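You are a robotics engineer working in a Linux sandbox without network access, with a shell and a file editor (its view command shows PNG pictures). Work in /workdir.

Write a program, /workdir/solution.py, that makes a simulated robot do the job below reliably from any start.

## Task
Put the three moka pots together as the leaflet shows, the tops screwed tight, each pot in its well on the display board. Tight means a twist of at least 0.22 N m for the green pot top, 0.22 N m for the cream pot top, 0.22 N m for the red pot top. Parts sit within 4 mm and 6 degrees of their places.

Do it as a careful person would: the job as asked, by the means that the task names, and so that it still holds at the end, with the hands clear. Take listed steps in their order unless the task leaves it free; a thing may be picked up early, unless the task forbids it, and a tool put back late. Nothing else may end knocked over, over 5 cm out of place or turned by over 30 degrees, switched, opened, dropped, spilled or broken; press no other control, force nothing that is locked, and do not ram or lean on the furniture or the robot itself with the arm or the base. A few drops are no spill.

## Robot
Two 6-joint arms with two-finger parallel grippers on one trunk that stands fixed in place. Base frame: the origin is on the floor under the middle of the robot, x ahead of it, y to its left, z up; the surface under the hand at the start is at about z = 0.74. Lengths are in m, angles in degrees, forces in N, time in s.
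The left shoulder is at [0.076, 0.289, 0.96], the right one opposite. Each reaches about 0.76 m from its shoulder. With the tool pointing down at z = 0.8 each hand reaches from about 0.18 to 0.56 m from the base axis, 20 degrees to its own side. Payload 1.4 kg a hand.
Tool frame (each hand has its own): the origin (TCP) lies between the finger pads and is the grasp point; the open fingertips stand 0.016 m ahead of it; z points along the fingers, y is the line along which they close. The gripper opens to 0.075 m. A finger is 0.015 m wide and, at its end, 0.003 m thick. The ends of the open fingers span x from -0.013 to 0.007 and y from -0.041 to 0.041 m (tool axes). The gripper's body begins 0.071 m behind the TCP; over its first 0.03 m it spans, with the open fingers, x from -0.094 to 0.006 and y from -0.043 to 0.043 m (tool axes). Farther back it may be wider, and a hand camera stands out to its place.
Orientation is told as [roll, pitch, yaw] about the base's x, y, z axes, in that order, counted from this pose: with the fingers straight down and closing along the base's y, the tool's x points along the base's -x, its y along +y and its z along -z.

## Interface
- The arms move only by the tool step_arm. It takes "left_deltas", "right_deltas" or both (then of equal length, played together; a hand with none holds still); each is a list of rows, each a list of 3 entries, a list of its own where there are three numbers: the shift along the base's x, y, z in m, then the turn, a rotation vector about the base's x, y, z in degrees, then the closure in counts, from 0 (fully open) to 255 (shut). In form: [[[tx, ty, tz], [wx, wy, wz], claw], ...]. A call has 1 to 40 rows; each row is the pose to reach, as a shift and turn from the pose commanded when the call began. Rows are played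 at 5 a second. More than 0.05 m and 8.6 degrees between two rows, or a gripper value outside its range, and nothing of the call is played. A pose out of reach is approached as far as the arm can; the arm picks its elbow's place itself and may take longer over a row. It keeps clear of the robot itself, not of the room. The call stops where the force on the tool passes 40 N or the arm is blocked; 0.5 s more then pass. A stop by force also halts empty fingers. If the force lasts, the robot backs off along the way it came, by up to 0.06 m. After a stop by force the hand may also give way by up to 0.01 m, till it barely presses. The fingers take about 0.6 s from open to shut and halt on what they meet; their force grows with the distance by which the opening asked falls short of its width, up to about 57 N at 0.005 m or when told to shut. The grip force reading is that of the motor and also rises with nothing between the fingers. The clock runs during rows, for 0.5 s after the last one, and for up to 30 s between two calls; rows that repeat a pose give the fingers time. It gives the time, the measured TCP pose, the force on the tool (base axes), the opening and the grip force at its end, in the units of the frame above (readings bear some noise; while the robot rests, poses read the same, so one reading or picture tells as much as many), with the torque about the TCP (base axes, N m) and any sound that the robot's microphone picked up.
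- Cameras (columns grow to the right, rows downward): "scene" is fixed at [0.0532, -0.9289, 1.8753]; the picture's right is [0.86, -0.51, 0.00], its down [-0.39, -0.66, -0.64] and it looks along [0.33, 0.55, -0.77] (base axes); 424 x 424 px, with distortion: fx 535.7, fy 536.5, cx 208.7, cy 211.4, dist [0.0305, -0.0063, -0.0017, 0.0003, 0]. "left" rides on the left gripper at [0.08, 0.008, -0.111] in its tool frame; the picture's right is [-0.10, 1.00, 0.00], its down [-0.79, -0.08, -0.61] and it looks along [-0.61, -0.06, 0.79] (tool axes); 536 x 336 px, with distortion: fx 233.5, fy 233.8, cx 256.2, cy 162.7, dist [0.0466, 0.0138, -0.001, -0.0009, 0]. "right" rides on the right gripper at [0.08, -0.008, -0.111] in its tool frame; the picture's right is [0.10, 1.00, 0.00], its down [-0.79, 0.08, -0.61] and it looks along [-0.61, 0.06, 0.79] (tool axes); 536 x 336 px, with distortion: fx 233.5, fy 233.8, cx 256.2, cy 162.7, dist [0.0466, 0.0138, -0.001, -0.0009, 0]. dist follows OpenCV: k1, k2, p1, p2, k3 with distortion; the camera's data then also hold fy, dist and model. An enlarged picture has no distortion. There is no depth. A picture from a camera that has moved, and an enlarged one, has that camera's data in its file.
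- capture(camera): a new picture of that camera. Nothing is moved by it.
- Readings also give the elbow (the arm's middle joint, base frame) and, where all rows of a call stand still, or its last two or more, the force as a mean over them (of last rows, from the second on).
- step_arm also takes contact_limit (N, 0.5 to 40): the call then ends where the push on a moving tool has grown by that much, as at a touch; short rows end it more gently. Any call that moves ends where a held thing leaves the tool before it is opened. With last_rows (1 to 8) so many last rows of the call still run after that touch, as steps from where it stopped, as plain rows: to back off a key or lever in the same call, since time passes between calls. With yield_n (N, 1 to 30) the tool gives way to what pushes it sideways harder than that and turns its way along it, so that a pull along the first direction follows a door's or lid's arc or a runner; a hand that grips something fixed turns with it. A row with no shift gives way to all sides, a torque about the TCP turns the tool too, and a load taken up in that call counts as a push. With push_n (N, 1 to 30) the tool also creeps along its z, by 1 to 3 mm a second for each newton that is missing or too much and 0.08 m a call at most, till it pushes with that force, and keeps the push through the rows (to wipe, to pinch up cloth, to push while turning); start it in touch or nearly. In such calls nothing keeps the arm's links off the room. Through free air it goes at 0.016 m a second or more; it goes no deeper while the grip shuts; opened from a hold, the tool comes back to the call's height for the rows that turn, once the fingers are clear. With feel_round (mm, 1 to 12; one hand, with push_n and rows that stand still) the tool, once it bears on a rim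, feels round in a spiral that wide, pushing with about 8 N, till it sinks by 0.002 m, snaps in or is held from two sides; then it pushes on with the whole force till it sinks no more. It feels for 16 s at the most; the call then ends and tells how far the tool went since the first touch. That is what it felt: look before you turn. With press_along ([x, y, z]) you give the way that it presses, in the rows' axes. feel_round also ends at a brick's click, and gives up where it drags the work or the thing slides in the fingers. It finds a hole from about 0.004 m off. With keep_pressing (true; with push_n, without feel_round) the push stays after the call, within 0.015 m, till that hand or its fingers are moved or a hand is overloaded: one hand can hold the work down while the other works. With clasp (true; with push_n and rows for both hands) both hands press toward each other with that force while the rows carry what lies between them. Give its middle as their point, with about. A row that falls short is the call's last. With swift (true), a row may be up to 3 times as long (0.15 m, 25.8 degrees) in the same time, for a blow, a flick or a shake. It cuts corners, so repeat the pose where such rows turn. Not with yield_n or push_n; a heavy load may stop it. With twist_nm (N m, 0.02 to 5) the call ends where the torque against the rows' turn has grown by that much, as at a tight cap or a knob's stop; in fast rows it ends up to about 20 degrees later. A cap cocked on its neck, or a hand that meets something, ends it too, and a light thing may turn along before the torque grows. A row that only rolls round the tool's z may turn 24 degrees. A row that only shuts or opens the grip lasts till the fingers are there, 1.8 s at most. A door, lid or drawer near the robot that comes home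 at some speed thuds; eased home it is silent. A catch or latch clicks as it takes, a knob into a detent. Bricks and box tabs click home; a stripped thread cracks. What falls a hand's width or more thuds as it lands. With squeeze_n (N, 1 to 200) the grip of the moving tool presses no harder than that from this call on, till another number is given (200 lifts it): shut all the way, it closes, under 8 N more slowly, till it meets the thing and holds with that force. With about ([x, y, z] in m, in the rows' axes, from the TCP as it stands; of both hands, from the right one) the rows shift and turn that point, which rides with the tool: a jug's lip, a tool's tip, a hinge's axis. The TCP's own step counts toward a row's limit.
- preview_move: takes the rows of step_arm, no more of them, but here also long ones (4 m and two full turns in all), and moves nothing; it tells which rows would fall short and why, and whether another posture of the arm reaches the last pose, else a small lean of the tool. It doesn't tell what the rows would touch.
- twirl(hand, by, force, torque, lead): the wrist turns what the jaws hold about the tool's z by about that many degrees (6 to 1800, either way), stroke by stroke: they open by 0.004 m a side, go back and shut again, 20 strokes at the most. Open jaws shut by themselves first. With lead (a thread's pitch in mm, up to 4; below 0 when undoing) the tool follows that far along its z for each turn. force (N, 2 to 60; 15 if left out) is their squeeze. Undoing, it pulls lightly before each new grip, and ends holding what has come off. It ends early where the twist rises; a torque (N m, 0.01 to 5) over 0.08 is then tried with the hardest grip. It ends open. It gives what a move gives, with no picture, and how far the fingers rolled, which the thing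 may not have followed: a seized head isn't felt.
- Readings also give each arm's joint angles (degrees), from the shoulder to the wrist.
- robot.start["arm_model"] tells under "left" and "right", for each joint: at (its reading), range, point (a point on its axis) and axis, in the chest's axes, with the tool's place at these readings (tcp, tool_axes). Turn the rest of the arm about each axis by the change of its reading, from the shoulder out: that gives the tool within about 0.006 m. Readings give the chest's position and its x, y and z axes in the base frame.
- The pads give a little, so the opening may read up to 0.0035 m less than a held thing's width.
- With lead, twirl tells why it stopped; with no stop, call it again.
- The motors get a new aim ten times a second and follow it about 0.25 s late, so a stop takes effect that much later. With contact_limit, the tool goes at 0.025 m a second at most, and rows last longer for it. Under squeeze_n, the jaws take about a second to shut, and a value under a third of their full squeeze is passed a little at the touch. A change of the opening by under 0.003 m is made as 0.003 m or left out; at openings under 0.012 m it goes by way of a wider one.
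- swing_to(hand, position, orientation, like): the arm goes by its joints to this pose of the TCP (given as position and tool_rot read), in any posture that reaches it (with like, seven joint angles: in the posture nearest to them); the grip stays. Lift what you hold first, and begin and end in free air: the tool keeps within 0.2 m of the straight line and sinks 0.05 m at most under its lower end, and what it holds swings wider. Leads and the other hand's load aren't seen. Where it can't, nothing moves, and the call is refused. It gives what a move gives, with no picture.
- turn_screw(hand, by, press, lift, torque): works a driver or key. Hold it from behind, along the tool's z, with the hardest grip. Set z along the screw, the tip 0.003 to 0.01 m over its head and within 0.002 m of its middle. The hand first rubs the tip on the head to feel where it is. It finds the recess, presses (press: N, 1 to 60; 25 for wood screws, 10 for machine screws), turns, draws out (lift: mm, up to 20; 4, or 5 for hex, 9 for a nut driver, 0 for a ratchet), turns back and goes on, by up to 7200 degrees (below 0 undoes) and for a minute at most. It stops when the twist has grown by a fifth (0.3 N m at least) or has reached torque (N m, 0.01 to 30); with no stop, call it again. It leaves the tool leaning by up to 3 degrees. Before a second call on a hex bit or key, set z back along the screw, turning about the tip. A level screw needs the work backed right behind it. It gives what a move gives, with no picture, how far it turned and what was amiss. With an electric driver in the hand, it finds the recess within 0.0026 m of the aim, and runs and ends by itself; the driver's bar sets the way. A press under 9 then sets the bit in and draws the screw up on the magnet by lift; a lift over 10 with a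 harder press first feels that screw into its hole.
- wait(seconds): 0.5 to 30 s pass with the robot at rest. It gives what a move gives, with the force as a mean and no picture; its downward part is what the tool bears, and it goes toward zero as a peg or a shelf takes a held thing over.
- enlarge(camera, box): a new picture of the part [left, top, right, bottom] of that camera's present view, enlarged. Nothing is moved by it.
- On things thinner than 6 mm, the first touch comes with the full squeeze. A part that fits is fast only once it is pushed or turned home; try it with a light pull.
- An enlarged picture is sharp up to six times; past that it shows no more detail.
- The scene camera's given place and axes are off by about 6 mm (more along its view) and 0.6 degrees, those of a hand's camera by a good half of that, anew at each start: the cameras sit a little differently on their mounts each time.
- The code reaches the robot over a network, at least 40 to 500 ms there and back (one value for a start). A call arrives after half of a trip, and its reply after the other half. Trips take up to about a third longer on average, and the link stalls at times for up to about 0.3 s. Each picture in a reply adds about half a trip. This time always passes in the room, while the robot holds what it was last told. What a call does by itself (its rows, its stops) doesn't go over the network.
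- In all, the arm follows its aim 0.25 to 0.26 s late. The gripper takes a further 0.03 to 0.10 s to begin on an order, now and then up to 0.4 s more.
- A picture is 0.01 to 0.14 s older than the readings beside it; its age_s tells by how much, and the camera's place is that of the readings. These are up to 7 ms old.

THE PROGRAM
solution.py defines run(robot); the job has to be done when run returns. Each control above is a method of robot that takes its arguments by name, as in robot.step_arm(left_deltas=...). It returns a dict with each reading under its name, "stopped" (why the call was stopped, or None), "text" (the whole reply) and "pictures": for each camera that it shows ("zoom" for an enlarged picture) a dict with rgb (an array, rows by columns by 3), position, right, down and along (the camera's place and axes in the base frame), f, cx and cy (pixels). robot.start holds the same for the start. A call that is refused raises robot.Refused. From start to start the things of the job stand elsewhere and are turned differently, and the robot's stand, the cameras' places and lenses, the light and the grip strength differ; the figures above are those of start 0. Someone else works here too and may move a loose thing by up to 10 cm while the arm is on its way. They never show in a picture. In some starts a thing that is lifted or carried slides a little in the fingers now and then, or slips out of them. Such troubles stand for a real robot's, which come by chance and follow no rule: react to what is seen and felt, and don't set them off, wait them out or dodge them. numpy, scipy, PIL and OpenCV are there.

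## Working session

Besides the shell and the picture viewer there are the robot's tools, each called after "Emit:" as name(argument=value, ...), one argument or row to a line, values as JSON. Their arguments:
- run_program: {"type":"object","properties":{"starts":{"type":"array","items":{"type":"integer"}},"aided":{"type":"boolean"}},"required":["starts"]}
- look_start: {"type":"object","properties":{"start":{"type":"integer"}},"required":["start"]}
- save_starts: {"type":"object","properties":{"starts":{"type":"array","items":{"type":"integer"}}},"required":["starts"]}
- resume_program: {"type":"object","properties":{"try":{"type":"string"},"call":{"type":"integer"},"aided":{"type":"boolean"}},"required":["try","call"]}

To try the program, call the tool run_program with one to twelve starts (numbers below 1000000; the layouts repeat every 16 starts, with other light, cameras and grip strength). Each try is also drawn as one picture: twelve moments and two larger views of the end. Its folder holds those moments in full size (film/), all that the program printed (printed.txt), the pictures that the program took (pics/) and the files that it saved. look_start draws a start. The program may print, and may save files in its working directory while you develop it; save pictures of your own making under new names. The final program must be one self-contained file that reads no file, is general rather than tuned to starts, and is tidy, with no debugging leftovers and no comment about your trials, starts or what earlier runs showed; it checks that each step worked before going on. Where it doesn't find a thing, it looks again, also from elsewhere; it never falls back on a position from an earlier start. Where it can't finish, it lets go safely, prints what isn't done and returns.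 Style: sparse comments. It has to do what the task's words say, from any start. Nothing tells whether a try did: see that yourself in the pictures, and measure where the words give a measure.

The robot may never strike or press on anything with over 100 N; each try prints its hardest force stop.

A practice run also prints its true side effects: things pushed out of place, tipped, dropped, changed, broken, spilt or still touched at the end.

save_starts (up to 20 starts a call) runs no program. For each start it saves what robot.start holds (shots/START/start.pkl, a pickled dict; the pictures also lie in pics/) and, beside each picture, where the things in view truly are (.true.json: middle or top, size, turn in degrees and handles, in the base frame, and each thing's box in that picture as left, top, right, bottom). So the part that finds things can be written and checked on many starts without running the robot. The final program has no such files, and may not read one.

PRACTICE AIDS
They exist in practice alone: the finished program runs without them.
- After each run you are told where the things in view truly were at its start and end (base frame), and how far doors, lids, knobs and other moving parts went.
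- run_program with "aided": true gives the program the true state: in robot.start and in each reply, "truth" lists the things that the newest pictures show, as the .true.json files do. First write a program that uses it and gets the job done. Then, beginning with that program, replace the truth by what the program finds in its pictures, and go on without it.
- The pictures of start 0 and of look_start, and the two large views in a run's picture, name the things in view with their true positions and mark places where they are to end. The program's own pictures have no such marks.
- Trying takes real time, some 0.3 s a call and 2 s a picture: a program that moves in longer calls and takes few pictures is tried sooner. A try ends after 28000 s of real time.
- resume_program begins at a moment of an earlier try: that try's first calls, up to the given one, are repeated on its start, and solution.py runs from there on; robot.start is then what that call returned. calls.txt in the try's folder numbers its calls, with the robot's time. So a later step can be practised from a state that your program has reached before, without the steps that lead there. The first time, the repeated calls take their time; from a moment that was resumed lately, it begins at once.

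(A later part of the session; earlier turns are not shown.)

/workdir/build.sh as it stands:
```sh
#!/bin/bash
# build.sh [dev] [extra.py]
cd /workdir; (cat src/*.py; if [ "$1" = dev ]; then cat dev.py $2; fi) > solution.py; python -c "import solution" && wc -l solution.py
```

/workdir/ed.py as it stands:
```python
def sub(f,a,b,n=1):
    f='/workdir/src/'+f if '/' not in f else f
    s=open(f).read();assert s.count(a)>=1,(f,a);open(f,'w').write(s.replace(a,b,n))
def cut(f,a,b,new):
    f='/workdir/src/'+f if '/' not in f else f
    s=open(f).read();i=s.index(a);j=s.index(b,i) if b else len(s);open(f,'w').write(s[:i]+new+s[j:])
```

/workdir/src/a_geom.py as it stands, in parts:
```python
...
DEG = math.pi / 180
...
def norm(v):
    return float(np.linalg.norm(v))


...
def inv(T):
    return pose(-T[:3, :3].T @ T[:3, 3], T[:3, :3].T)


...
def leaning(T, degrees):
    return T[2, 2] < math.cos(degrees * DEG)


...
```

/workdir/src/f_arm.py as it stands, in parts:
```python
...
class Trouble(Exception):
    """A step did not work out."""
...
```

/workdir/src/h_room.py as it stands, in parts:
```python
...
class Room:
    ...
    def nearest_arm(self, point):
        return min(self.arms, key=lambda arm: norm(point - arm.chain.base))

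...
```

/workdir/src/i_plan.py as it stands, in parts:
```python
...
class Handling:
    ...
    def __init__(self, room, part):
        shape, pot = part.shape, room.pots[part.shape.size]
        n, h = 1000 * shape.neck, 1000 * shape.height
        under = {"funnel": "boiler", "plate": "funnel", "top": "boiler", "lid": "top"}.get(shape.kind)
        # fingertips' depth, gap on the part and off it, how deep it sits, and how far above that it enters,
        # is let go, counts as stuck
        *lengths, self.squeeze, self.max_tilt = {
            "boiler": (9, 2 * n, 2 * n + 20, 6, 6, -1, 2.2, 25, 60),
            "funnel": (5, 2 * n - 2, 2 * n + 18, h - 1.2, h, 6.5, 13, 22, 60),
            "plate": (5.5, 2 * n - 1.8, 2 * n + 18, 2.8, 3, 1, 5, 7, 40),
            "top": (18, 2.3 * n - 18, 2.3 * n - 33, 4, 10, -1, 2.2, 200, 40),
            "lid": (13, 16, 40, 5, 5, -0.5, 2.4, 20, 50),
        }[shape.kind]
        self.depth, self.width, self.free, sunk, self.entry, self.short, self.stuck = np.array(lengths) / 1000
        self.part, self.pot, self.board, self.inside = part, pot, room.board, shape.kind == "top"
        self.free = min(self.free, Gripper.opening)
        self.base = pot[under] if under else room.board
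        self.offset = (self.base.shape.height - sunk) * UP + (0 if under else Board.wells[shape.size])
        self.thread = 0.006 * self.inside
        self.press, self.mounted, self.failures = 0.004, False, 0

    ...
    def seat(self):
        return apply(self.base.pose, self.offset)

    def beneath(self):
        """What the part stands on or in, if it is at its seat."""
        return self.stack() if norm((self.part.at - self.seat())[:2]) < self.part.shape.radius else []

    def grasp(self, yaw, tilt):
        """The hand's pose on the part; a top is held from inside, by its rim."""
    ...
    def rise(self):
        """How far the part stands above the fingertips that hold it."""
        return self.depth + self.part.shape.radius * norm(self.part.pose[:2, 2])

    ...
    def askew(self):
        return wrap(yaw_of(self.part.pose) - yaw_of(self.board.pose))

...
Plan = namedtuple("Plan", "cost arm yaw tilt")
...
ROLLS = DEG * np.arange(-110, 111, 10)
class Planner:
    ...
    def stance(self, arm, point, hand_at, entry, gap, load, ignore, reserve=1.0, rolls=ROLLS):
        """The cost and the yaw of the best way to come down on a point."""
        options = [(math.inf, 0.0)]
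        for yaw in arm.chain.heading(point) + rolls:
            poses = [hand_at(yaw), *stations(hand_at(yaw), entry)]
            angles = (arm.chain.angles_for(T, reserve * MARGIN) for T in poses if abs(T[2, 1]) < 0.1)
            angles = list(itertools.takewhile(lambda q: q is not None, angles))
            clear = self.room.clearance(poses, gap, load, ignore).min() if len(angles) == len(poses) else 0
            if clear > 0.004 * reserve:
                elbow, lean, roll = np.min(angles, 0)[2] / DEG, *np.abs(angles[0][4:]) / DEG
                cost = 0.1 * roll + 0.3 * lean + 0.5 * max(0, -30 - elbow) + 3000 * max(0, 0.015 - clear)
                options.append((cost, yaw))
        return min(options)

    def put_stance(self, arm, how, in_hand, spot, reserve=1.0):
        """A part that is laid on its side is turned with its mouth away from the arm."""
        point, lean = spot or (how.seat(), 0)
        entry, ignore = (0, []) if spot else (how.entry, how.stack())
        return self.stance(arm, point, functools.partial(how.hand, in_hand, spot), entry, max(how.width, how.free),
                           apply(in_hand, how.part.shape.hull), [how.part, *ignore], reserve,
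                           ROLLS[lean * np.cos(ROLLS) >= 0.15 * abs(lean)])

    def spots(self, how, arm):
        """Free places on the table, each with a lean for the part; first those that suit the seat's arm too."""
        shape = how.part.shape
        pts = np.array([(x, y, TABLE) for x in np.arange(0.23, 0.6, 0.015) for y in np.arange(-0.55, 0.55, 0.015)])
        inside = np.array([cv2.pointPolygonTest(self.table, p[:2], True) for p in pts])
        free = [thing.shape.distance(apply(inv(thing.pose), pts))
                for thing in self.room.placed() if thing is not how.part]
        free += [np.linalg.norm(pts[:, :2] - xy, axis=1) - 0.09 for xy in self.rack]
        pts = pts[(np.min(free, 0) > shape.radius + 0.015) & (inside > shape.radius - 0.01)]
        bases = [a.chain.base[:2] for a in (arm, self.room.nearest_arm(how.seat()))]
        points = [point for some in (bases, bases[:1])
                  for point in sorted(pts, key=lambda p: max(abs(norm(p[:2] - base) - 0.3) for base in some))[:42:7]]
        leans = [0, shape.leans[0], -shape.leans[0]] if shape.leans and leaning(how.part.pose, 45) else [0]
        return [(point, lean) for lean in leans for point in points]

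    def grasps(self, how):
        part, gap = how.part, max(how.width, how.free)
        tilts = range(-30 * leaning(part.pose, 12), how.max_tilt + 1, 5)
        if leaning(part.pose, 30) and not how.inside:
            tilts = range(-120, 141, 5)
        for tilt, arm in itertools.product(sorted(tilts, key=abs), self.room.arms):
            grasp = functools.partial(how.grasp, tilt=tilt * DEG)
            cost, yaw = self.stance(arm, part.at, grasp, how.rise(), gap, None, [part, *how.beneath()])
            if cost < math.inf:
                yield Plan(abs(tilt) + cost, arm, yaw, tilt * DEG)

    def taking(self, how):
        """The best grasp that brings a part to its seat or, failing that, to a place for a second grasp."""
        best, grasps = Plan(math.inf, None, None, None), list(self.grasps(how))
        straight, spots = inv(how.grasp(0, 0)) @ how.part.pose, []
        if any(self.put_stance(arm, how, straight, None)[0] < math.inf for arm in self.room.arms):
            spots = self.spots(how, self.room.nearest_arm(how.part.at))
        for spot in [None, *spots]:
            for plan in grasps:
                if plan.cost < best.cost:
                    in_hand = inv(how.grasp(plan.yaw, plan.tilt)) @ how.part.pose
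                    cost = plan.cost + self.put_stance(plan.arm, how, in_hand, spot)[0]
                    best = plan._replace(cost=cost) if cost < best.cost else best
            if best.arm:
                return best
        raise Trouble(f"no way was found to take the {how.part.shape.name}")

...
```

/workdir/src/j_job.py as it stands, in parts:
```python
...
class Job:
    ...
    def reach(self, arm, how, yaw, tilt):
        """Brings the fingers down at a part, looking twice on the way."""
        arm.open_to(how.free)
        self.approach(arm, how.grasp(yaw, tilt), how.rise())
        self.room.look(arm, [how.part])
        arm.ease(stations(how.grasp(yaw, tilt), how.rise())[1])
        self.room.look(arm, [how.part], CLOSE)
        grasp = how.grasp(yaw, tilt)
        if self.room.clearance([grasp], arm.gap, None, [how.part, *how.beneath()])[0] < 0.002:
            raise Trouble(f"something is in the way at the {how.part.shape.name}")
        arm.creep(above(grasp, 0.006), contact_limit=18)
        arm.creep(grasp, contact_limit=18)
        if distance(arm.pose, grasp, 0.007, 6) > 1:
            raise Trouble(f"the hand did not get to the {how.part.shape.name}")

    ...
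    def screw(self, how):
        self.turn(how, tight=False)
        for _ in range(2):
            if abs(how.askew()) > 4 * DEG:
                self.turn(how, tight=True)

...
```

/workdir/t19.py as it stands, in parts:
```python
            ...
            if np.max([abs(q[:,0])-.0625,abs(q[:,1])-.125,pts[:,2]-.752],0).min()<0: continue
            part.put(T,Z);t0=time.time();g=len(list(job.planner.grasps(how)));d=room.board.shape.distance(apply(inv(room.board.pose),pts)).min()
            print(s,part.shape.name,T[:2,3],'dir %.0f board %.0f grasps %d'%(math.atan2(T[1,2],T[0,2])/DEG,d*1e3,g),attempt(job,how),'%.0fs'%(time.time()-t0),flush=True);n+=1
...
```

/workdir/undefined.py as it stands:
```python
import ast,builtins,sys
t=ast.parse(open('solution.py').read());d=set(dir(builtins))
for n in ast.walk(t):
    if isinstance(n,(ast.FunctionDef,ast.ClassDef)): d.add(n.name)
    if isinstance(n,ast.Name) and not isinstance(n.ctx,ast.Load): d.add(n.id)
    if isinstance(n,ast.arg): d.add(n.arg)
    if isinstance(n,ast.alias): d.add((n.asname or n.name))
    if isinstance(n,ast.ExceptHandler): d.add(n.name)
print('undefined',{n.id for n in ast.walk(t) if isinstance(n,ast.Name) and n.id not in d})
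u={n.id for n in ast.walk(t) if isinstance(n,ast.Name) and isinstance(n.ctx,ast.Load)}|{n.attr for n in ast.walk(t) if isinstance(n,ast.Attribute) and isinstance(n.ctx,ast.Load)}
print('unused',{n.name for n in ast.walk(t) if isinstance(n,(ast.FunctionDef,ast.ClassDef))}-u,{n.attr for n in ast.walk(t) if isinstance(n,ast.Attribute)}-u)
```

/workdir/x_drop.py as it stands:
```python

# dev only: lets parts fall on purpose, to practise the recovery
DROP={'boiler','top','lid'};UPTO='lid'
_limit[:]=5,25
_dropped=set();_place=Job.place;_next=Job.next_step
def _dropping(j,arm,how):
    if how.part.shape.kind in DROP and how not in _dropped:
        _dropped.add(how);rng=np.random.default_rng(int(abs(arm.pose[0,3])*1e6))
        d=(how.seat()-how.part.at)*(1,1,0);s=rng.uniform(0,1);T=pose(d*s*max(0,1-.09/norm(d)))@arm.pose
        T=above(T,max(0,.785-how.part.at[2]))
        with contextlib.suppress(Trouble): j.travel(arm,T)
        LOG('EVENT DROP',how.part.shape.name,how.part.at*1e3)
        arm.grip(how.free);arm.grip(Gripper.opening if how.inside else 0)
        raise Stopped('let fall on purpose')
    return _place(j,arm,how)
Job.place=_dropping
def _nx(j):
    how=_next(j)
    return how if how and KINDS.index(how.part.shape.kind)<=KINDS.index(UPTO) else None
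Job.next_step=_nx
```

```bash
cd /workdir && cp -r src tmp/src_bak3 && cat > tmp/e.py <<'E'
from ed import *
sub('i_plan.py','for T in poses if abs(T[2, 1]) < 0.1)','for T in poses if abs(T[2, 1]) < 0.1 / reserve)')
sub('i_plan.py','''            cost, yaw = self.stance(arm, part.at, grasp, how.rise(), gap, None, [part, *how.beneath()])
''','''            cost, yaw = self.stance(arm, part.at, grasp, how.rise(), gap, None, [part, *how.beneath()], reserve)
''')
sub('i_plan.py','def grasps(self, how):','def grasps(self, how, reserve):')
cut('i_plan.py','''        best, grasps = Plan(math.inf''','''        raise Trouble(f"no way was found to take''','''        best = Plan(math.inf, None, None, None)
        straight, spots = inv(how.grasp(0, 0)) @ how.part.pose, []
        if any(self.put_stance(arm, how, straight, None)[0] < math.inf for arm in self.room.arms):
            spots = self.spots(how, self.room.nearest_arm(how.part.at))
        for reserve in (1, 0.3):
            grasps = list(self.grasps(how, reserve))
            for spot in [None, *spots]:
                for plan in grasps:
                    if plan.cost < best.cost:
                        in_hand = inv(how.grasp(plan.yaw, plan.tilt)) @ how.part.pose
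                        cost = plan.cost + self.put_stance(plan.arm, how, in_hand, spot)[0]
                        best = plan._replace(cost=cost) if cost < best.cost else best
                if best.arm:
                    return best
''')
cut('i_plan.py','''        pts = pts[(np.min(free, 0)''','''        return [(point, lean)''','''        free = np.min(free, 0) - shape.radius
        usable = np.flatnonzero((free > 0.015) & (inside > shape.radius - 0.01))
        awkward = [np.abs(np.linalg.norm((pts - a.chain.base)[:, :2], axis=1) - 0.3) + 2 * np.maximum(0.07 - free, 0)
                   for a in (arm, self.room.nearest_arm(how.seat()))]
        points = [pts[i] for cost in (np.max(awkward, 0), awkward[0]) for i in usable[cost[usable].argsort()][:42:7]]
        leans = [0, shape.leans[0], -shape.leans[0]] if shape.leans and leaning(how.part.pose, 45) else [0]
''')
sub('i_plan.py','6, 6, -1, 2.2, 25, 60)','6, 6, -1, 2.2, 25, 70)')
sub('j_job.py','''            if abs(how.askew()) > 4 * DEG:''','''            if not -4 * DEG < how.askew() < 2.5 * DEG:''')
E
PYTHONPATH=. python tmp/e.py; sed -i 's/job.planner.grasps(how)/job.planner.grasps(how,.3)/' t19.py
export OMP_NUM_THREADS=1 OPENBLAS_NUM_THREADS=1; timeout 570 python t19.py 0 7 2 funnel 1 0 > tmp/cov0.txt 2>&1 & timeout 570 python t19.py 8 15 2 funnel 1 0 > tmp/cov1.txt 2>&1; wait; wc -l tmp/cov?.txt; grep -c FAIL tmp/cov?.txt; grep -h "FAIL\|Error" tmp/cov?.txt | head -30
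```

```text
  48 tmp/cov0.txt
  46 tmp/cov1.txt
  94 total
tmp/cov0.txt:5
tmp/cov1.txt:2
0 large funnel [ 0.6  -0.19] dir 86 board 154 grasps 13 r t95 -> [ 0.33 -0.4 ] | r t100 -> [ 0.33 -0.4 ] | r t100 -> [ 0.33 -0.4 ] | r t100 -> [ 0.33 -0.4 ] | FAIL loop 13s
0 small funnel [ 0.66 -0.3 ] dir 50 board 244 grasps 1 r t90 -> [ 0.33 -0.4 ] | r t100 -> [ 0.33 -0.4 ] | r t100 -> [ 0.33 -0.4 ] | r t100 -> [ 0.33 -0.4 ] | FAIL loop 13s
3 large funnel [ 0.64 -0.12] dir 113 board 178 grasps 1 FAIL 4s
5 medium funnel [ 0.56 -0.09] dir 38 board 165 grasps 5 r t100 -> [ 0.36 -0.35] | r t100 -> [ 0.36 -0.35] | r t100 -> [ 0.36 -0.35] | r t100 -> [ 0.36 -0.35] | FAIL loop 15s
6 small funnel [ 0.61 -0.17] dir 93 board 183 grasps 0 FAIL 2s
13 small funnel [ 0.53 -0.27] dir 169 board 123 grasps 0 FAIL 3s
15 large funnel [0.6  0.02] dir -81 board 174 grasps 0 FAIL 3s
```

```bash
cd /workdir && cat > tmp/e.py <<'E'
from ed import *
sub('i_plan.py','''        usable = np.flatnonzero((free > 0.015) & (inside > shape.radius - 0.01))
''','''        elsewhere = np.linalg.norm((pts - how.part.at)[:, :2], axis=1) > 0.08
        usable = np.flatnonzero((free > 0.015) & (inside > shape.radius - 0.01) & elsewhere)
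''')
sub('j_job.py','*how.beneath()])[0] < 0.002:','*how.beneath()])[0] < 0.0005:')
E
PYTHONPATH=. python tmp/e.py
export OMP_NUM_THREADS=1 OPENBLAS_NUM_THREADS=1; timeout 570 python t19.py 0 7 2 funnel 1 0 > tmp/cov0.txt 2>&1 & timeout 570 python t19.py 0 15 1 boiler 1 0 > tmp/cov1.txt 2>&1; wait; wc -l tmp/cov?.txt; grep -c FAIL tmp/cov?.txt; grep -h "FAIL\|Error" tmp/cov?.txt | head -30; head -14 tmp/cov0.txt; head -8 tmp/cov1.txt
```

```text
  48 tmp/cov0.txt
  48 tmp/cov1.txt
  96 total
tmp/cov0.txt:2
tmp/cov1.txt:19
3 large funnel [ 0.64 -0.12] dir 113 board 178 grasps 1 FAIL 3s
6 small funnel [ 0.61 -0.17] dir 93 board 183 grasps 0 FAIL 2s
0 large boiler [0.76 0.07] dir -127 board 272 grasps 0 FAIL 2s
1 medium boiler [0.52 0.13] dir -59 board 96 grasps 8 l t125 -> [0.45 0.22] | l t110 -> [0.5  0.19] | l t115 -> [0.42 0.28] | l t100 -> [0.45 0.22] | FAIL loop 14s
1 small boiler [0.29 0.3 ] dir -70 board 121 grasps 30 l t100 -> [0.36 0.34] | l t85 -> [0.41 0.29] | l t90 -> [0.32 0.34] | l t80 -> [0.38 0.34] | FAIL loop 22s
2 small boiler [0.42 0.3 ] dir -42 board 100 grasps 12 l t90 -> [0.33 0.28] | l t85 -> [0.39 0.29] | l t90 -> [0.29 0.28] | l t75 -> [0.36 0.28] | FAIL loop 18s
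3 small boiler [0.37 0.14] dir -13 board 7 grasps 11 l t95 -> [0.41 0.22] | l t95 -> [0.47 0.29] | l t95 -> [0.35 0.2 ] | l t85 -> [0.41 0.22] | FAIL loop 18s
4 medium boiler [0.38 0.13] dir -106 board 19 grasps 33 FAIL 4s
5 large boiler [0.4  0.18] dir 16 board 49 grasps 10 l t90 -> [0.44 0.26] | l t90 -> [0.5  0.23] | l t90 -> [0.41 0.22] | l t90 -> [0.44 0.26] | FAIL loop 16s
5 small boiler [0.46 0.11] dir -56 board 51 grasps 24 l t110 -> [0.33 0.17] | l t85 -> [0.39 0.19] | l t85 -> [0.32 0.16] | l t85 -> [0.39 0.19] | FAIL loop 17s
6 large boiler [0.58 0.21] dir -77 board 144 grasps 8 l t140 -> [0.59 0.13] | l t130 -> [0.39 0.23] | l t130 -> [0.59 0.13] | l t130 -> [0.39 0.23] | FAIL loop 7s
7 small boiler [0.38 0.15] dir -55 board 14 grasps 35 l t95 -> [0.35 0.23] | l t85 -> [0.39 0.29] | l t90 -> [0.33 0.22] | l t80 -> [0.38 0.28] | FAIL loop 18s
9 large boiler [0.34 0.15] dir 23 board 13 grasps 18 l t90 -> [0.41 0.25] | l t95 -> [0.45 0.23] | l t90 -> [0.38 0.2 ] | l t95 -> [0.42 0.25] | FAIL loop 19s
9 small boiler [0.47 0.19] dir -5 board 149 grasps 7 l t120 -> [0.35 0.38] | l t90 -> [0.41 0.25] | l t90 -> [0.35 0.38] | l t90 -> [0.41 0.25] | FAIL loop 18s
10 small boiler [0.53 0.15] dir -126 board 119 grasps 23 l t-95 -> [0.27 0.16] | l t80 -> [0.33 0.17] | l t85 -> [0.35 0.11] | l t85 -> [0.27 0.17] | FAIL loop 31s
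11 small boiler [0.4  0.18] dir -71 board 11 grasps 19 l t105 -> [0.42 0.28] | l t95 -> [0.33 0.2 ] | l t80 -> [0.41 0.26] | l t85 -> [0.39 0.34] | FAIL loop 27s
12 medium boiler [0.22 0.32] dir -46 board 25 grasps 21 l t80 -> [0.36 0.34] | l t85 -> [0.41 0.37] | l t85 -> [0.36 0.26] | l t80 -> [0.36 0.34] | FAIL loop 23s
13 large boiler [ 0.2 -0.2] dir 94 board 7 grasps 0 FAIL 3s
13 medium boiler [0.29 0.39] dir 1 board 289 grasps 12 l t80 -> [0.39 0.13] | l t85 -> [0.3  0.31] | l t80 -> [0.39 0.13] | l t85 -> [0.3  0.31] | FAIL loop 35s
14 medium boiler [0.49 0.46] dir -65 board 161 grasps 22 l t100 -> [0.38 0.41] | l t90 -> [0.38 0.32] | l t85 -> [0.38 0.41] | l t90 -> [0.38 0.32] | FAIL loop 26s
14 small boiler [0.41 0.28] dir -37 board 23 grasps 0 FAIL 3s
0 large funnel [ 0.6  -0.19] dir 86 board 154 grasps 13 r t95 -> [ 0.33 -0.4 ] | r t90 -> [ 0.45 -0.37] | r t60 8s
0 large funnel [ 0.44 -0.2 ] dir -98 board 2 grasps 2 r t-65 -> [ 0.5  -0.41] | r t-60 6s
0 medium funnel [0.46 0.02] dir -15 board 38 grasps 19 l t80 -> [0.32 0.13] | l t55 8s
0 medium funnel [0.46 0.11] dir 15 board 64 grasps 19 l t65 2s
0 small funnel [ 0.64 -0.29] dir 176 board 179 grasps 6 r t-20 2s
0 small funnel [ 0.66 -0.3 ] dir 50 board 244 grasps 1 r t90 -> [ 0.33 -0.4 ] | r t90 -> [ 0.45 -0.37] | r t65 6s
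1 large funnel [ 0.39 -0.18] dir 69 board 2 grasps 33 r t45 2s
1 large funnel [ 0.44 -0.18] dir 102 board 17 grasps 41 r t-30 3s
1 medium funnel [ 0.4  -0.05] dir 56 board 15 grasps 37 l t35 2s
1 medium funnel [ 0.44 -0.06] dir 104 board 15 grasps 15 l t-15 3s
1 small funnel [0.24 0.16] dir 41 board 35 grasps 31 l t-50 2s
1 small funnel [ 0.4  -0.07] dir 76 board 4 grasps 18 l t-10 3s
2 large funnel [ 0.39 -0.17] dir 179 board 2 grasps 19 r t-30 2s
2 large funnel [ 0.34 -0.16] dir -74 board 14 grasps 17 r t-60 -> [ 0.36 -0.34] | r t35 5s
0 large boiler [0.76 0.07] dir -127 board 272 grasps 0 FAIL 2s
0 medium boiler [0.36 0.07] dir 112 board 24 grasps 24 l t-50 2s
0 small boiler [0.48 0.02] dir 129 board 7 grasps 32 l t-50 3s
1 large boiler [0.63 0.24] dir -136 board 164 grasps 13 l t-60 -> [0.42 0.19] | l t30 4s
1 medium boiler [0.52 0.13] dir -59 board 96 grasps 8 l t125 -> [0.45 0.22] | l t110 -> [0.5  0.19] | l t115 -> [0.42 0.28] | l t100 -> [0.45 0.22] | FAIL loop 14s
1 small boiler [0.29 0.3 ] dir -70 board 121 grasps 30 l t100 -> [0.36 0.34] | l t85 -> [0.41 0.29] | l t90 -> [0.32 0.34] | l t80 -> [0.38 0.34] | FAIL loop 22s
2 large boiler [0.3  0.19] dir 54 board 6 grasps 28 l t70 2s
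2 medium boiler [0.3 0.3] dir -110 board 69 grasps 32 r t-55 2s
```

```bash
cd /workdir && cat > tmp/e.py <<'E'
from ed import *
sub('i_plan.py','ROLLS[lean * np.cos(ROLLS) >= 0.15 * abs(lean)])','ROLLS[np.abs(np.sign(lean) * np.cos(ROLLS) - 0.3) < 0.35])')
sub('i_plan.py','is turned with its mouth away from the arm.','is turned across the arm, whose wrist can then lean either way.')
E
PYTHONPATH=. python tmp/e.py
export OMP_NUM_THREADS=1 OPENBLAS_NUM_THREADS=1; timeout 570 python t19.py 0 15 2 funnel 1 0 > tmp/cov0.txt 2>&1 & timeout 570 python t19.py 0 15 1 boiler 1 0 > tmp/cov1.txt 2>&1; wait; wc -l tmp/cov?.txt; grep -c FAIL tmp/cov?.txt; grep -h "FAIL\|Error" tmp/cov?.txt | head -30; grep -h -- "->" tmp/cov0.txt | head -8;grep -h -- "->" tmp/cov1.txt | head -8
```

```text
   94 tmp/cov0.txt
   48 tmp/cov1.txt
  142 total
tmp/cov0.txt:4
tmp/cov1.txt:15
3 large funnel [ 0.64 -0.12] dir 113 board 178 grasps 1 FAIL 3s
6 small funnel [ 0.61 -0.17] dir 93 board 183 grasps 0 FAIL 3s
13 small funnel [ 0.53 -0.27] dir 169 board 123 grasps 0 FAIL 3s
15 large funnel [0.6  0.02] dir -81 board 174 grasps 0 FAIL 3s
0 large boiler [0.76 0.07] dir -127 board 272 grasps 0 FAIL 3s
1 medium boiler [0.52 0.13] dir -59 board 96 grasps 8 l t125 -> [0.45 0.22] | l t95 -> [0.45 0.16] | l t95 -> [0.42 0.28] | l t85 -> [0.45 0.22] | FAIL loop 17s
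1 small boiler [0.29 0.3 ] dir -70 board 121 grasps 30 l t70 -> [0.36 0.34] | l t75 -> [0.42 0.28] | l t70 -> [0.33 0.34] | l t70 -> [0.41 0.32] | FAIL loop 29s
2 small boiler [0.42 0.3 ] dir -42 board 100 grasps 12 l t90 -> [0.33 0.28] | l t75 -> [0.39 0.26] | l t80 -> [0.3  0.29] | l t80 -> [0.38 0.29] | FAIL loop 21s
4 medium boiler [0.38 0.13] dir -106 board 19 grasps 33 FAIL 4s
5 large boiler [0.4  0.18] dir 16 board 49 grasps 10 l t90 -> [0.44 0.26] | l t90 -> [0.5  0.23] | l t90 -> [0.41 0.22] | l t85 -> [0.44 0.26] | FAIL loop 16s
5 small boiler [0.46 0.11] dir -56 board 51 grasps 24 l t110 -> [0.33 0.17] | l t80 -> [0.41 0.2 ] | l t75 -> [0.33 0.17] | l t80 -> [0.41 0.2 ] | FAIL loop 25s
6 large boiler [0.58 0.21] dir -77 board 144 grasps 8 l t140 -> [0.59 0.13] | l t120 -> [0.39 0.23] | l t125 -> [0.56 0.11] | l t135 -> [0.59 0.16] | FAIL loop 13s
9 large boiler [0.34 0.15] dir 23 board 13 grasps 18 l t85 -> [0.41 0.25] | l t85 -> [0.47 0.23] | l t85 -> [0.39 0.23] | l t90 -> [0.45 0.23] | FAIL loop 30s
9 small boiler [0.47 0.19] dir -5 board 149 grasps 7 l t120 -> [0.35 0.38] | l t85 -> [0.41 0.25] | l t80 -> [0.35 0.38] | l t75 -> [0.41 0.25] | FAIL loop 24s
10 medium boiler [0.52 0.12] dir -34 board 135 grasps 4 l t125 -> [0.29 0.16] | l t105 -> [0.32 0.11] | l t90 -> [0.29 0.19] | l t90 -> [0.33 0.13] | FAIL loop 21s
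11 small boiler [0.4  0.18] dir -71 board 11 grasps 19 l t80 -> [0.42 0.28] | l t75 -> [0.35 0.22] | l t75 -> [0.41 0.26] | l t75 -> [0.39 0.34] | FAIL loop 25s
13 large boiler [ 0.2 -0.2] dir 94 board 7 grasps 0 FAIL 3s
14 medium boiler [0.49 0.46] dir -65 board 161 grasps 22 l t100 -> [0.38 0.41] | l t85 -> [0.39 0.35] | l t80 -> [0.38 0.41] | l t80 -> [0.36 0.29] | FAIL loop 23s
14 small boiler [0.41 0.28] dir -37 board 23 grasps 0 FAIL 2s
0 large funnel [ 0.6  -0.19] dir 86 board 154 grasps 13 r t100 -> [ 0.5  -0.41] | r t-60 6s
0 large funnel [ 0.44 -0.2 ] dir -98 board 2 grasps 2 r t-65 -> [ 0.5  -0.41] | r t-60 6s
0 medium funnel [0.46 0.02] dir -15 board 38 grasps 19 l t80 -> [0.32 0.13] | l t50 8s
0 small funnel [ 0.66 -0.3 ] dir 50 board 244 grasps 1 r t90 -> [ 0.48 -0.4 ] | r t90 -> [0.32 0.11] | l t45 6s
2 large funnel [ 0.34 -0.16] dir -74 board 14 grasps 17 r t-60 -> [ 0.36 -0.34] | r t35 5s
2 medium funnel [0.51 0.05] dir -34 board 166 grasps 14 l t85 -> [0.23 0.28] | r t-35 5s
2 small funnel [ 0.51 -0.11] dir 61 board 176 grasps 7 r t80 -> [ 0.36 -0.34] | r t70 5s
2 small funnel [ 0.52 -0.11] dir -64 board 189 grasps 32 l t105 -> [0.36 0.29] | l t40 4s
1 large boiler [0.63 0.24] dir -136 board 164 grasps 13 l t-60 -> [0.42 0.19] | l t30 4s
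1 medium boiler [0.52 0.13] dir -59 board 96 grasps 8 l t125 -> [0.45 0.22] | l t95 -> [0.45 0.16] | l t95 -> [0.42 0.28] | l t85 -> [0.45 0.22] | FAIL loop 17s
1 small boiler [0.29 0.3 ] dir -70 board 121 grasps 30 l t70 -> [0.36 0.34] | l t75 -> [0.42 0.28] | l t70 -> [0.33 0.34] | l t70 -> [0.41 0.32] | FAIL loop 29s
2 small boiler [0.42 0.3 ] dir -42 board 100 grasps 12 l t90 -> [0.33 0.28] | l t75 -> [0.39 0.26] | l t80 -> [0.3  0.29] | l t80 -> [0.38 0.29] | FAIL loop 21s
3 large boiler [0.56 0.2 ] dir 113 board 94 grasps 24 l t-50 -> [0.47 0.22] | l t35 4s
3 small boiler [0.37 0.14] dir -13 board 7 grasps 11 l t95 -> [0.41 0.22] | l t80 -> [0.33 0.19] | l t70 -> [0.39 0.2 ] | l t65 19s
4 large boiler [0.44 0.07] dir 141 board 34 grasps 38 l t-65 -> [0.42 0.16] | r t30 4s
5 large boiler [0.4  0.18] dir 16 board 49 grasps 10 l t90 -> [0.44 0.26] | l t90 -> [0.5  0.23] | l t90 -> [0.41 0.22] | l t85 -> [0.44 0.26] | FAIL loop 16s
```

```bash
cd /workdir && cat > tmp/e.py <<'E'
from ed import *
sub('i_plan.py','np.cos(ROLLS) - 0.3) < 0.35])','np.cos(ROLLS) + 0.3) < 0.35])')
E
PYTHONPATH=. python tmp/e.py
export OMP_NUM_THREADS=1 OPENBLAS_NUM_THREADS=1; timeout 570 python t19.py 0 15 2 funnel 1 0 > tmp/cov0.txt 2>&1 & timeout 570 python t19.py 0 15 1 boiler 1 0 > tmp/cov1.txt 2>&1; wait; wc -l tmp/cov?.txt; grep -c FAIL tmp/cov?.txt; grep -h "FAIL\|Error" tmp/cov?.txt | cut -c1-150 | head -20
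```

```text
   94 tmp/cov0.txt
   48 tmp/cov1.txt
  142 total
tmp/cov0.txt:4
tmp/cov1.txt:6
3 large funnel [ 0.64 -0.12] dir 113 board 178 grasps 1 FAIL 3s
6 small funnel [ 0.61 -0.17] dir 93 board 183 grasps 0 FAIL 3s
13 small funnel [ 0.53 -0.27] dir 169 board 123 grasps 0 FAIL 3s
15 large funnel [0.6  0.02] dir -81 board 174 grasps 0 FAIL 3s
0 large boiler [0.76 0.07] dir -127 board 272 grasps 0 FAIL 2s
2 small boiler [0.42 0.3 ] dir -42 board 100 grasps 12 l t90 -> [0.33 0.28] | l t75 -> [0.41 0.26] | l t75 -> [0.33 0.26] | l t75 -> [0.42 0.31] | FAI
5 small boiler [0.46 0.11] dir -56 board 51 grasps 24 l t110 -> [0.33 0.17] | l t100 -> [0.39 0.19] | l t85 -> [0.32 0.16] | l t80 -> [0.41 0.2 ] | FA
8 medium boiler [0.26 0.22] dir 142 board 20 grasps 4 l t-115 -> [0.3  0.29] | l t-85 -> [0.24 0.26] | l t-65 -> [0.33 0.28] | l t-60 -> [0.26 0.25] |
13 large boiler [ 0.2 -0.2] dir 94 board 7 grasps 0 FAIL 3s
14 small boiler [0.41 0.28] dir -37 board 23 grasps 0 FAIL 3s
```

```bash
cd /workdir && sed -i "s/^DROP=.*/DROP={'funnel'};UPTO='funnel'/; s/max(0,.785-how/max(0,rng.uniform(.785,.84)-how/" x_drop.py && ./build.sh dev x_drop.py && python undefined.py && awk 'length>120{print FILENAME": "FNR": "length}' src/*.py; export OMP_NUM_THREADS=1; python t18.py 3 3 1 | tail -12
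```

```text
1930 solution.py
undefined set()
unused {'__getattr__'} {'told'}
layout 3 leaflet [ 0.68 -0.07] 17
3 large boiler [0.54 0.24] r 0.487 l t35 2s
3 medium boiler [0.39 0.22] r 0.344 l t0 2s
3 small boiler [0.48 0.16] r 0.447 l t5 2s
3 medium funnel [0.58 0.13] r 0.550 l t25 1s
3 red top [ 0.68 -0.46] r 0.639 r t40 1s
3 cream top [ 0.36 -0.44] r 0.327 r t0 1s
3 green top [ 0.61 -0.29] r 0.554 r t25 1s
3 red lid [0.68 0.26] r 0.625 l t45 1s
3 cream lid [0.29 0.24] r 0.234 l t20 1s
3 green lid [ 0.35 -0.47] r 0.335 r t15 1s
```

Emit:
run_program(
  starts=[102,103,104,105,106,107,108],
  aided=true,
)

```text
start 102: the program ran to its end; ended at 406 s after 266 calls; force stops 0; side effects: none; picture: runs/029_start102/film.png
truly, at the start (base frame, m): beech display board middle [0.338, -0.11, 0.749], turned -89.0 degrees; small boiler middle [0.457, 0.161, 0.766], turned 128.0 degrees; small coffee funnel middle [0.569, -0.225, 0.762], turned -39.0 degrees; small filter plate middle [0.461, -0.04, 0.762], turned -90.0 degrees; green pot lid middle [0.311, -0.55, 0.754], turned -67.0 degrees; medium boiler middle [0.341, 0.149, 0.77], turned -31.0 degrees; medium coffee funnel middle [0.572, -0.033, 0.766], turned -175.0 degrees; medium filter plate middle [0.461, -0.12, 0.762], turned -90.0 degrees; cream pot lid middle [0.348, 0.311, 0.754], turned 3.0 degrees; large boiler middle [0.631, 0.213, 0.774], turned 80.0 degrees; large coffee funnel middle [0.535, -0.12, 0.776], turned -90.0 degrees; large filter plate middle [0.461, -0.2, 0.762], turned -90.0 degrees; red pot lid middle [0.47, 0.303, 0.754], turned -66.0 degrees; green pot top middle [0.529, -0.336, 0.773], turned -4.0 degrees; cream pot top middle [0.329, -0.418, 0.777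], turned 0.0 degrees; red pot top middle [0.455, -0.533, 0.781], turned 27.0 degrees
truly, at the end (base frame, m): beech display board middle [0.338, -0.11, 0.749], turned -89.0 degrees; small boiler middle [0.341, 0.024, 0.778], turned 103.0 degrees; small coffee funnel middle [0.341, 0.025, 0.783], turned -4.0 degrees; small filter plate middle [0.461, -0.04, 0.762], turned -90.0 degrees; green pot lid middle [0.311, -0.55, 0.754], turned -67.0 degrees; medium boiler middle [0.343, -0.104, 0.782], turned 54.0 degrees; medium coffee funnel middle [0.343, -0.104, 0.787], turned -61.0 degrees; medium filter plate middle [0.461, -0.12, 0.762], turned -90.0 degrees; cream pot lid middle [0.348, 0.311, 0.754], turned 3.0 degrees; large boiler middle [0.344, -0.24, 0.786], turned 25.0 degrees; large coffee funnel middle [0.344, -0.24, 0.791], turned -102.0 degrees; large filter plate middle [0.461, -0.2, 0.762], turned -90.0 degrees; red pot lid middle [0.47, 0.303, 0.754], turned -66.0 degrees; green pot top middle [0.529, -0.336, 0.773], turned -4.0 degrees; cream pot top middle [0.329, -0.418, 0.777], turned 0.0 degrees; red pot top middle [0.455, -0.533, 0.781], turned 27.0 degrees
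large funnel: let fall on purpose
medium funnel: let fall on purpose
small funnel: let fall on purpose
not done: large plate, medium plate, small plate, red top, cream top, green top, red lid, cream lid, green lid

start 103: the program ran to its end; ended at 581 s after 307 calls; force stops 0; side effects: none; picture: runs/029_start103/film.png
truly, at the start (base frame, m): beech display board middle [0.275, -0.072, 0.749], turned -94.0 degrees; small boiler middle [0.43, 0.15, 0.766], turned -70.0 degrees; small coffee funnel middle [0.479, -0.171, 0.768], turned -99.0 degrees; small filter plate middle [0.431, -0.001, 0.762], turned -99.0 degrees; green pot lid middle [0.256, -0.494, 0.754], turned 106.0 degrees; medium boiler middle [0.344, 0.286, 0.77], turned 150.0 degrees; medium coffee funnel middle [0.536, 0.084, 0.766], turned 102.0 degrees; medium filter plate middle [0.418, -0.08, 0.762], turned -99.0 degrees; cream pot lid middle [0.301, 0.397, 0.754], turned 118.0 degrees; large boiler middle [0.473, 0.315, 0.774], turned 108.0 degrees; large coffee funnel middle [0.541, 0.167, 0.77], turned -164.0 degrees; large filter plate middle [0.406, -0.159, 0.762], turned -99.0 degrees; red pot lid middle [0.441, 0.436, 0.754], turned 72.0 degrees; green pot top middle [0.393, -0.517, 0.773], turned -111.0 degrees; cream pot top middle [0.308, -0.375, 0.777], turned -180.0 degrees; red pot top middle [0.465, -0.3, 0.781], turned -1.0 degrees
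truly, at the end (base frame, m): beech display board middle [0.275, -0.072, 0.749], turned -94.0 degrees; small boiler middle [0.291, 0.061, 0.778], turned -94.0 degrees; small coffee funnel middle [0.291, 0.06, 0.783], turned -56.0 degrees; small filter plate middle [0.436, 0.037, 0.75], turned -81.0 degrees; green pot lid middle [0.256, -0.494, 0.754], turned 106.0 degrees; medium boiler middle [0.282, -0.068, 0.782], turned 94.0 degrees; medium coffee funnel middle [0.281, -0.068, 0.787], turned 97.0 degrees; medium filter plate middle [0.418, -0.08, 0.762], turned -99.0 degrees; cream pot lid middle [0.301, 0.397, 0.754], turned 118.0 degrees; large boiler middle [0.27, -0.203, 0.786], turned 38.0 degrees; large coffee funnel middle [0.271, -0.203, 0.791], turned 54.0 degrees; large filter plate middle [0.406, -0.159, 0.762], turned -99.0 degrees; red pot lid middle [0.441, 0.436, 0.754], turned 72.0 degrees; green pot top middle [0.393, -0.517, 0.773], turned -111.0 degrees; cream pot top middle [0.308, -0.375, 0.777], turned -180.0 degrees; red pot top middle [0.465, -0.3, 0.781], turned -1.0 degrees
medium boiler: stopped in row 3 (left hand): the held thing left the tool; the commanded pose is now the measured one
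large funnel: let fall on purpose
medium funnel: let fall on purpose
small funnel: let fall on purpose
not done: large plate, medium plate, small plate, red top, cream top, green top, red lid, cream lid, green lid

start 104: the program ran to its end; ended at 520 s after 273 calls; force stops 0; side effects: none; picture: runs/029_start104/film.png
truly, at the start (base frame, m): beech display board middle [0.291, -0.014, 0.749], turned -87.0 degrees; small boiler middle [0.372, 0.41, 0.766], turned 55.0 degrees; small coffee funnel middle [0.485, -0.1, 0.768], turned -90.0 degrees; small filter plate middle [0.411, 0.06, 0.762], turned -90.0 degrees; green pot lid middle [0.273, -0.433, 0.754], turned 165.0 degrees; medium boiler middle [0.244, 0.25, 0.77], turned -93.0 degrees; medium coffee funnel middle [0.485, 0.06, 0.772], turned -90.0 degrees; medium filter plate middle [0.411, -0.02, 0.762], turned -90.0 degrees; cream pot lid middle [0.255, 0.428, 0.754], turned 18.0 degrees; large boiler middle [0.37, 0.276, 0.774], turned -106.0 degrees; large coffee funnel middle [0.509, 0.182, 0.77], turned 100.0 degrees; large filter plate middle [0.411, -0.1, 0.762], turned -90.0 degrees; red pot lid middle [0.628, 0.324, 0.754], turned -149.0 degrees; green pot top middle [0.439, -0.204, 0.773], turned 13.0 degrees; cream pot top middle [0.29, -0.331, 0.777], turned 11.0 degrees; red pot top middle [0.457, -0.366, 0.781], turned -68.0 degrees
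truly, at the end (base frame, m): beech display board middle [0.291, -0.014, 0.749], turned -87.0 degrees; small boiler middle [0.289, 0.122, 0.778], turned -2.0 degrees; small coffee funnel middle [0.29, 0.122, 0.783], turned -115.0 degrees; small filter plate middle [0.421, 0.051, 0.762], turned -97.0 degrees; green pot lid middle [0.273, -0.433, 0.754], turned 165.0 degrees; medium boiler middle [0.296, -0.01, 0.782], turned -90.0 degrees; medium coffee funnel middle [0.296, -0.01, 0.787], turned -112.0 degrees; medium filter plate middle [0.378, -0.027, 0.751], turned -89.0 degrees; cream pot lid middle [0.255, 0.428, 0.754], turned 18.0 degrees; large boiler middle [0.304, -0.143, 0.786], turned -163.0 degrees; large coffee funnel middle [0.442, 0.011, 0.766], turned 150.0 degrees; large filter plate middle [0.418, -0.108, 0.762], turned -93.0 degrees; red pot lid middle [0.628, 0.324, 0.754], turned -149.0 degrees; green pot top middle [0.439, -0.204, 0.773], turned 13.0 degrees; cream pot top middle [0.29, -0.331, 0.777], turned 11.0 degrees; red pot top middle [0.457, -0.366, 0.781], turned -68.0 degrees
large funnel: let fall on purpose
large funnel: the hand did not get to the large funnel
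medium funnel: let fall on purpose
small funnel: let fall on purpose
small funnel: no way was found to take the small funnel
large funnel: a pose is out of the right arm's reach
large funnel: the fingers missed the large funnel
not done: large funnel, large plate, medium plate, small plate, red top, cream top, green top, red lid, cream lid, green lid

start 105: the program ran to its end; ended at 425 s after 271 calls; force stops 0; side effects: none; picture: runs/029_start105/film.png
truly, at the start (base frame, m): beech display board middle [0.247, 0.083, 0.749], turned -93.0 degrees; small boiler middle [0.573, 0.256, 0.766], turned 17.0 degrees; small coffee funnel middle [0.504, -0.092, 0.768], turned -86.0 degrees; small filter plate middle [0.419, 0.063, 0.762], turned -86.0 degrees; green pot lid middle [0.248, -0.439, 0.754], turned 4.0 degrees; medium boiler middle [0.334, 0.387, 0.77], turned -178.0 degrees; medium coffee funnel middle [0.493, 0.068, 0.772], turned -86.0 degrees; medium filter plate middle [0.424, -0.017, 0.762], turned -86.0 degrees; cream pot lid middle [0.223, 0.388, 0.754], turned -76.0 degrees; large boiler middle [0.412, 0.249, 0.774], turned 157.0 degrees; large coffee funnel middle [0.498, -0.012, 0.776], turned -86.0 degrees; large filter plate middle [0.43, -0.097, 0.762], turned -86.0 degrees; red pot lid middle [0.478, 0.369, 0.754], turned -22.0 degrees; green pot top middle [0.447, -0.245, 0.773], turned 3.0 degrees; cream pot top middle [0.261, -0.237, 0.777], turned 13.0 degrees; red pot top middle [0.398, -0.416, 0.781], turned 140.0 degrees
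truly, at the end (base frame, m): beech display board middle [0.247, 0.083, 0.749], turned -93.0 degrees; small boiler middle [0.258, 0.217, 0.778], turned -110.0 degrees; small coffee funnel middle [0.259, 0.218, 0.783], turned -123.0 degrees; small filter plate middle [0.419, 0.063, 0.762], turned -86.0 degrees; green pot lid middle [0.248, -0.439, 0.754], turned 4.0 degrees; medium boiler middle [0.251, 0.088, 0.782], turned 125.0 degrees; medium coffee funnel middle [0.251, 0.088, 0.787], turned -68.0 degrees; medium filter plate middle [0.424, -0.017, 0.762], turned -86.0 degrees; cream pot lid middle [0.223, 0.388, 0.754], turned -76.0 degrees; large boiler middle [0.246, -0.047, 0.786], turned 102.0 degrees; large coffee funnel middle [0.245, -0.047, 0.791], turned -72.0 degrees; large filter plate middle [0.43, -0.097, 0.762], turned -86.0 degrees; red pot lid middle [0.478, 0.369, 0.754], turned -22.0 degrees; green pot top middle [0.447, -0.245, 0.773], turned 3.0 degrees; cream pot top middle [0.261, -0.237, 0.777], turned 13.0 degrees; red pot top middle [0.398, -0.416, 0.781], turned 140.0 degrees
large funnel: let fall on purpose
medium funnel: let fall on purpose
small funnel: let fall on purpose
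not done: large plate, medium plate, small plate, red top, cream top, green top, red lid, cream lid, green lid

start 106: the program ran to its end; ended at 405 s after 278 calls; force stops 0; side effects: none; picture: runs/029_start106/film.png
truly, at the start (base frame, m): beech display board middle [0.316, -0.137, 0.749], turned 93.0 degrees; small boiler middle [0.475, 0.18, 0.766], turned 158.0 degrees; small coffee funnel middle [0.53, -0.127, 0.768], turned -83.0 degrees; small filter plate middle [0.436, 0.022, 0.762], turned -83.0 degrees; green pot lid middle [0.427, -0.495, 0.754], turned -40.0 degrees; medium boiler middle [0.67, 0.159, 0.77], turned 126.0 degrees; medium coffee funnel middle [0.509, 0.032, 0.772], turned -83.0 degrees; medium filter plate middle [0.446, -0.057, 0.762], turned -83.0 degrees; cream pot lid middle [0.325, 0.319, 0.754], turned -42.0 degrees; large boiler middle [0.282, 0.183, 0.774], turned 113.0 degrees; large coffee funnel middle [0.519, -0.048, 0.776], turned -83.0 degrees; large filter plate middle [0.456, -0.136, 0.762], turned -83.0 degrees; red pot lid middle [0.449, 0.329, 0.754], turned -178.0 degrees; green pot top middle [0.483, -0.307, 0.773], turned -171.0 degrees; cream pot top middle [0.307, -0.388, 0.777], turned -174.0 degrees; red pot top middle [0.575, -0.464, 0.781], turned -75.0 degrees
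truly, at the end (base frame, m): beech display board middle [0.316, -0.137, 0.749], turned 93.0 degrees; small boiler middle [0.318, -0.273, 0.778], turned 119.0 degrees; small coffee funnel middle [0.317, -0.273, 0.783], turned 4.0 degrees; small filter plate middle [0.436, 0.023, 0.762], turned -83.0 degrees; green pot lid middle [0.427, -0.495, 0.754], turned -40.0 degrees; medium boiler middle [0.311, -0.141, 0.782], turned 89.0 degrees; medium coffee funnel middle [0.311, -0.142, 0.787], turned -85.0 degrees; medium filter plate middle [0.446, -0.057, 0.762], turned -83.0 degrees; cream pot lid middle [0.325, 0.319, 0.754], turned -42.0 degrees; large boiler middle [0.306, -0.007, 0.786], turned 90.0 degrees; large coffee funnel middle [0.305, -0.007, 0.791], turned -64.0 degrees; large filter plate middle [0.456, -0.136, 0.762], turned -83.0 degrees; red pot lid middle [0.449, 0.329, 0.754], turned -178.0 degrees; green pot top middle [0.483, -0.307, 0.773], turned -171.0 degrees; cream pot top middle [0.307, -0.388, 0.777], turned -174.0 degrees; red pot top middle [0.575, -0.464, 0.781], turned -75.0 degrees
large funnel: let fall on purpose
medium funnel: let fall on purpose
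small funnel: let fall on purpose
not done: large plate, medium plate, small plate, red top, cream top, green top, red lid, cream lid, green lid

start 107: the program ran to its end; ended at 599 s after 322 calls; force stops 0; side effects: none; picture: runs/029_start107/film.png
truly, at the start (base frame, m): beech display board middle [0.337, -0.049, 0.749], turned -85.0 degrees; small boiler middle [0.507, 0.229, 0.766], turned -8.0 degrees; small coffee funnel middle [0.559, -0.157, 0.768], turned -90.0 degrees; small filter plate middle [0.484, 0.002, 0.762], turned -90.0 degrees; green pot lid middle [0.482, -0.472, 0.754], turned 108.0 degrees; medium boiler middle [0.387, 0.238, 0.77], turned -82.0 degrees; medium coffee funnel middle [0.558, 0.003, 0.772], turned -90.0 degrees; medium filter plate middle [0.485, -0.078, 0.762], turned -90.0 degrees; cream pot lid middle [0.285, 0.294, 0.754], turned -115.0 degrees; large boiler middle [0.486, 0.127, 0.774], turned -102.0 degrees; large coffee funnel middle [0.559, -0.077, 0.776], turned -90.0 degrees; large filter plate middle [0.485, -0.158, 0.762], turned -90.0 degrees; red pot lid middle [0.511, 0.394, 0.754], turned 125.0 degrees; green pot top middle [0.498, -0.261, 0.773], turned -15.0 degrees; cream pot top middle [0.307, -0.333, 0.777], turned 147.0 degrees; red pot top middle [0.555, -0.352, 0.781], turned 1.0 degrees
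truly, at the end (base frame, m): beech display board middle [0.337, -0.049, 0.749], turned -85.0 degrees; small boiler middle [0.329, 0.086, 0.778], turned -38.0 degrees; small coffee funnel middle [0.329, 0.086, 0.783], turned -61.0 degrees; small filter plate middle [0.505, -0.03, 0.75], turned 129.0 degrees; green pot lid middle [0.482, -0.472, 0.754], turned 108.0 degrees; medium boiler middle [0.343, -0.044, 0.782], turned -121.0 degrees; medium coffee funnel middle [0.511, -0.069, 0.765], turned -100.0 degrees; medium filter plate middle [0.479, -0.079, 0.762], turned -94.0 degrees; cream pot lid middle [0.285, 0.294, 0.754], turned -115.0 degrees; large boiler middle [0.355, -0.179, 0.786], turned -138.0 degrees; large coffee funnel middle [0.355, -0.179, 0.791], turned -11.0 degrees; large filter plate middle [0.485, -0.158, 0.762], turned -90.0 degrees; red pot lid middle [0.511, 0.394, 0.754], turned 125.0 degrees; green pot top middle [0.498, -0.261, 0.773], turned -15.0 degrees; cream pot top middle [0.307, -0.333, 0.777], turned 147.0 degrees; red pot top middle [0.555, -0.352, 0.781], turned 1.0 degrees
large funnel: let fall on purpose
medium funnel: let fall on purpose
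medium funnel: the fingers missed the medium funnel
small funnel: let fall on purpose
medium funnel: the fingers missed the medium funnel
medium funnel: the fingers missed the medium funnel
not done: medium funnel, large plate, medium plate, small plate, red top, cream top, green top, red lid, cream lid, green lid

start 108: the program ran to its end; ended at 617 s after 334 calls; force stops 0; side effects: none; picture: runs/029_start108/film.png
truly, at the start (base frame, m): beech display board middle [0.249, 0.039, 0.749], turned -88.0 degrees; small boiler middle [0.594, 0.347, 0.766], turned -159.0 degrees; small coffee funnel middle [0.505, 0.03, 0.762], turned 1.0 degrees; small filter plate middle [0.388, 0.115, 0.762], turned -80.0 degrees; green pot lid middle [0.328, -0.33, 0.754], turned 0.0 degrees; medium boiler middle [0.261, 0.323, 0.77], turned -170.0 degrees; medium coffee funnel middle [0.461, 0.128, 0.772], turned -80.0 degrees; medium filter plate middle [0.401, 0.036, 0.762], turned -80.0 degrees; cream pot lid middle [0.269, 0.434, 0.754], turned 111.0 degrees; large boiler middle [0.373, 0.311, 0.774], turned -78.0 degrees; large coffee funnel middle [0.483, 0.223, 0.77], turned 174.0 degrees; large filter plate middle [0.415, -0.043, 0.762], turned -80.0 degrees; red pot lid middle [0.47, 0.509, 0.754], turned 9.0 degrees; green pot top middle [0.484, -0.19, 0.773], turned 0.0 degrees; cream pot top middle [0.302, -0.217, 0.777], turned 7.0 degrees; red pot top middle [0.546, -0.322, 0.781], turned -59.0 degrees
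truly, at the end (base frame, m): beech display board middle [0.249, 0.039, 0.749], turned -88.0 degrees; small boiler middle [0.25, 0.174, 0.778], turned 137.0 degrees; small coffee funnel middle [0.25, 0.174, 0.783], turned -72.0 degrees; small filter plate middle [0.392, 0.083, 0.754], turned -70.0 degrees; green pot lid middle [0.328, -0.33, 0.754], turned 0.0 degrees; medium boiler middle [0.254, 0.046, 0.782], turned 90.0 degrees; medium coffee funnel middle [0.254, 0.046, 0.787], turned -144.0 degrees; medium filter plate middle [0.358, 0.033, 0.747], turned -84.0 degrees; cream pot lid middle [0.269, 0.434, 0.754], turned 111.0 degrees; large boiler middle [0.258, -0.091, 0.786], turned 167.0 degrees; large coffee funnel middle [0.424, 0.042, 0.765], turned -153.0 degrees; large filter plate middle [0.415, -0.043, 0.762], turned -80.0 degrees; red pot lid middle [0.47, 0.509, 0.754], turned 9.0 degrees; green pot top middle [0.484, -0.19, 0.773], turned 0.0 degrees; cream pot top middle [0.249, -0.213, 0.777], turned 8.0 degrees; red pot top middle [0.546, -0.322, 0.781], turned -59.0 degrees
large funnel: let fall on purpose
large funnel: the large funnel is not where it was
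medium funnel: let fall on purpose
small funnel: let fall on purpose
large funnel: the fingers missed the large funnel
large funnel: the fingers missed the large funnel
not done: large funnel, large plate, medium plate, small plate, red top, cream top, green top, red lid, cream lid, green lid
```

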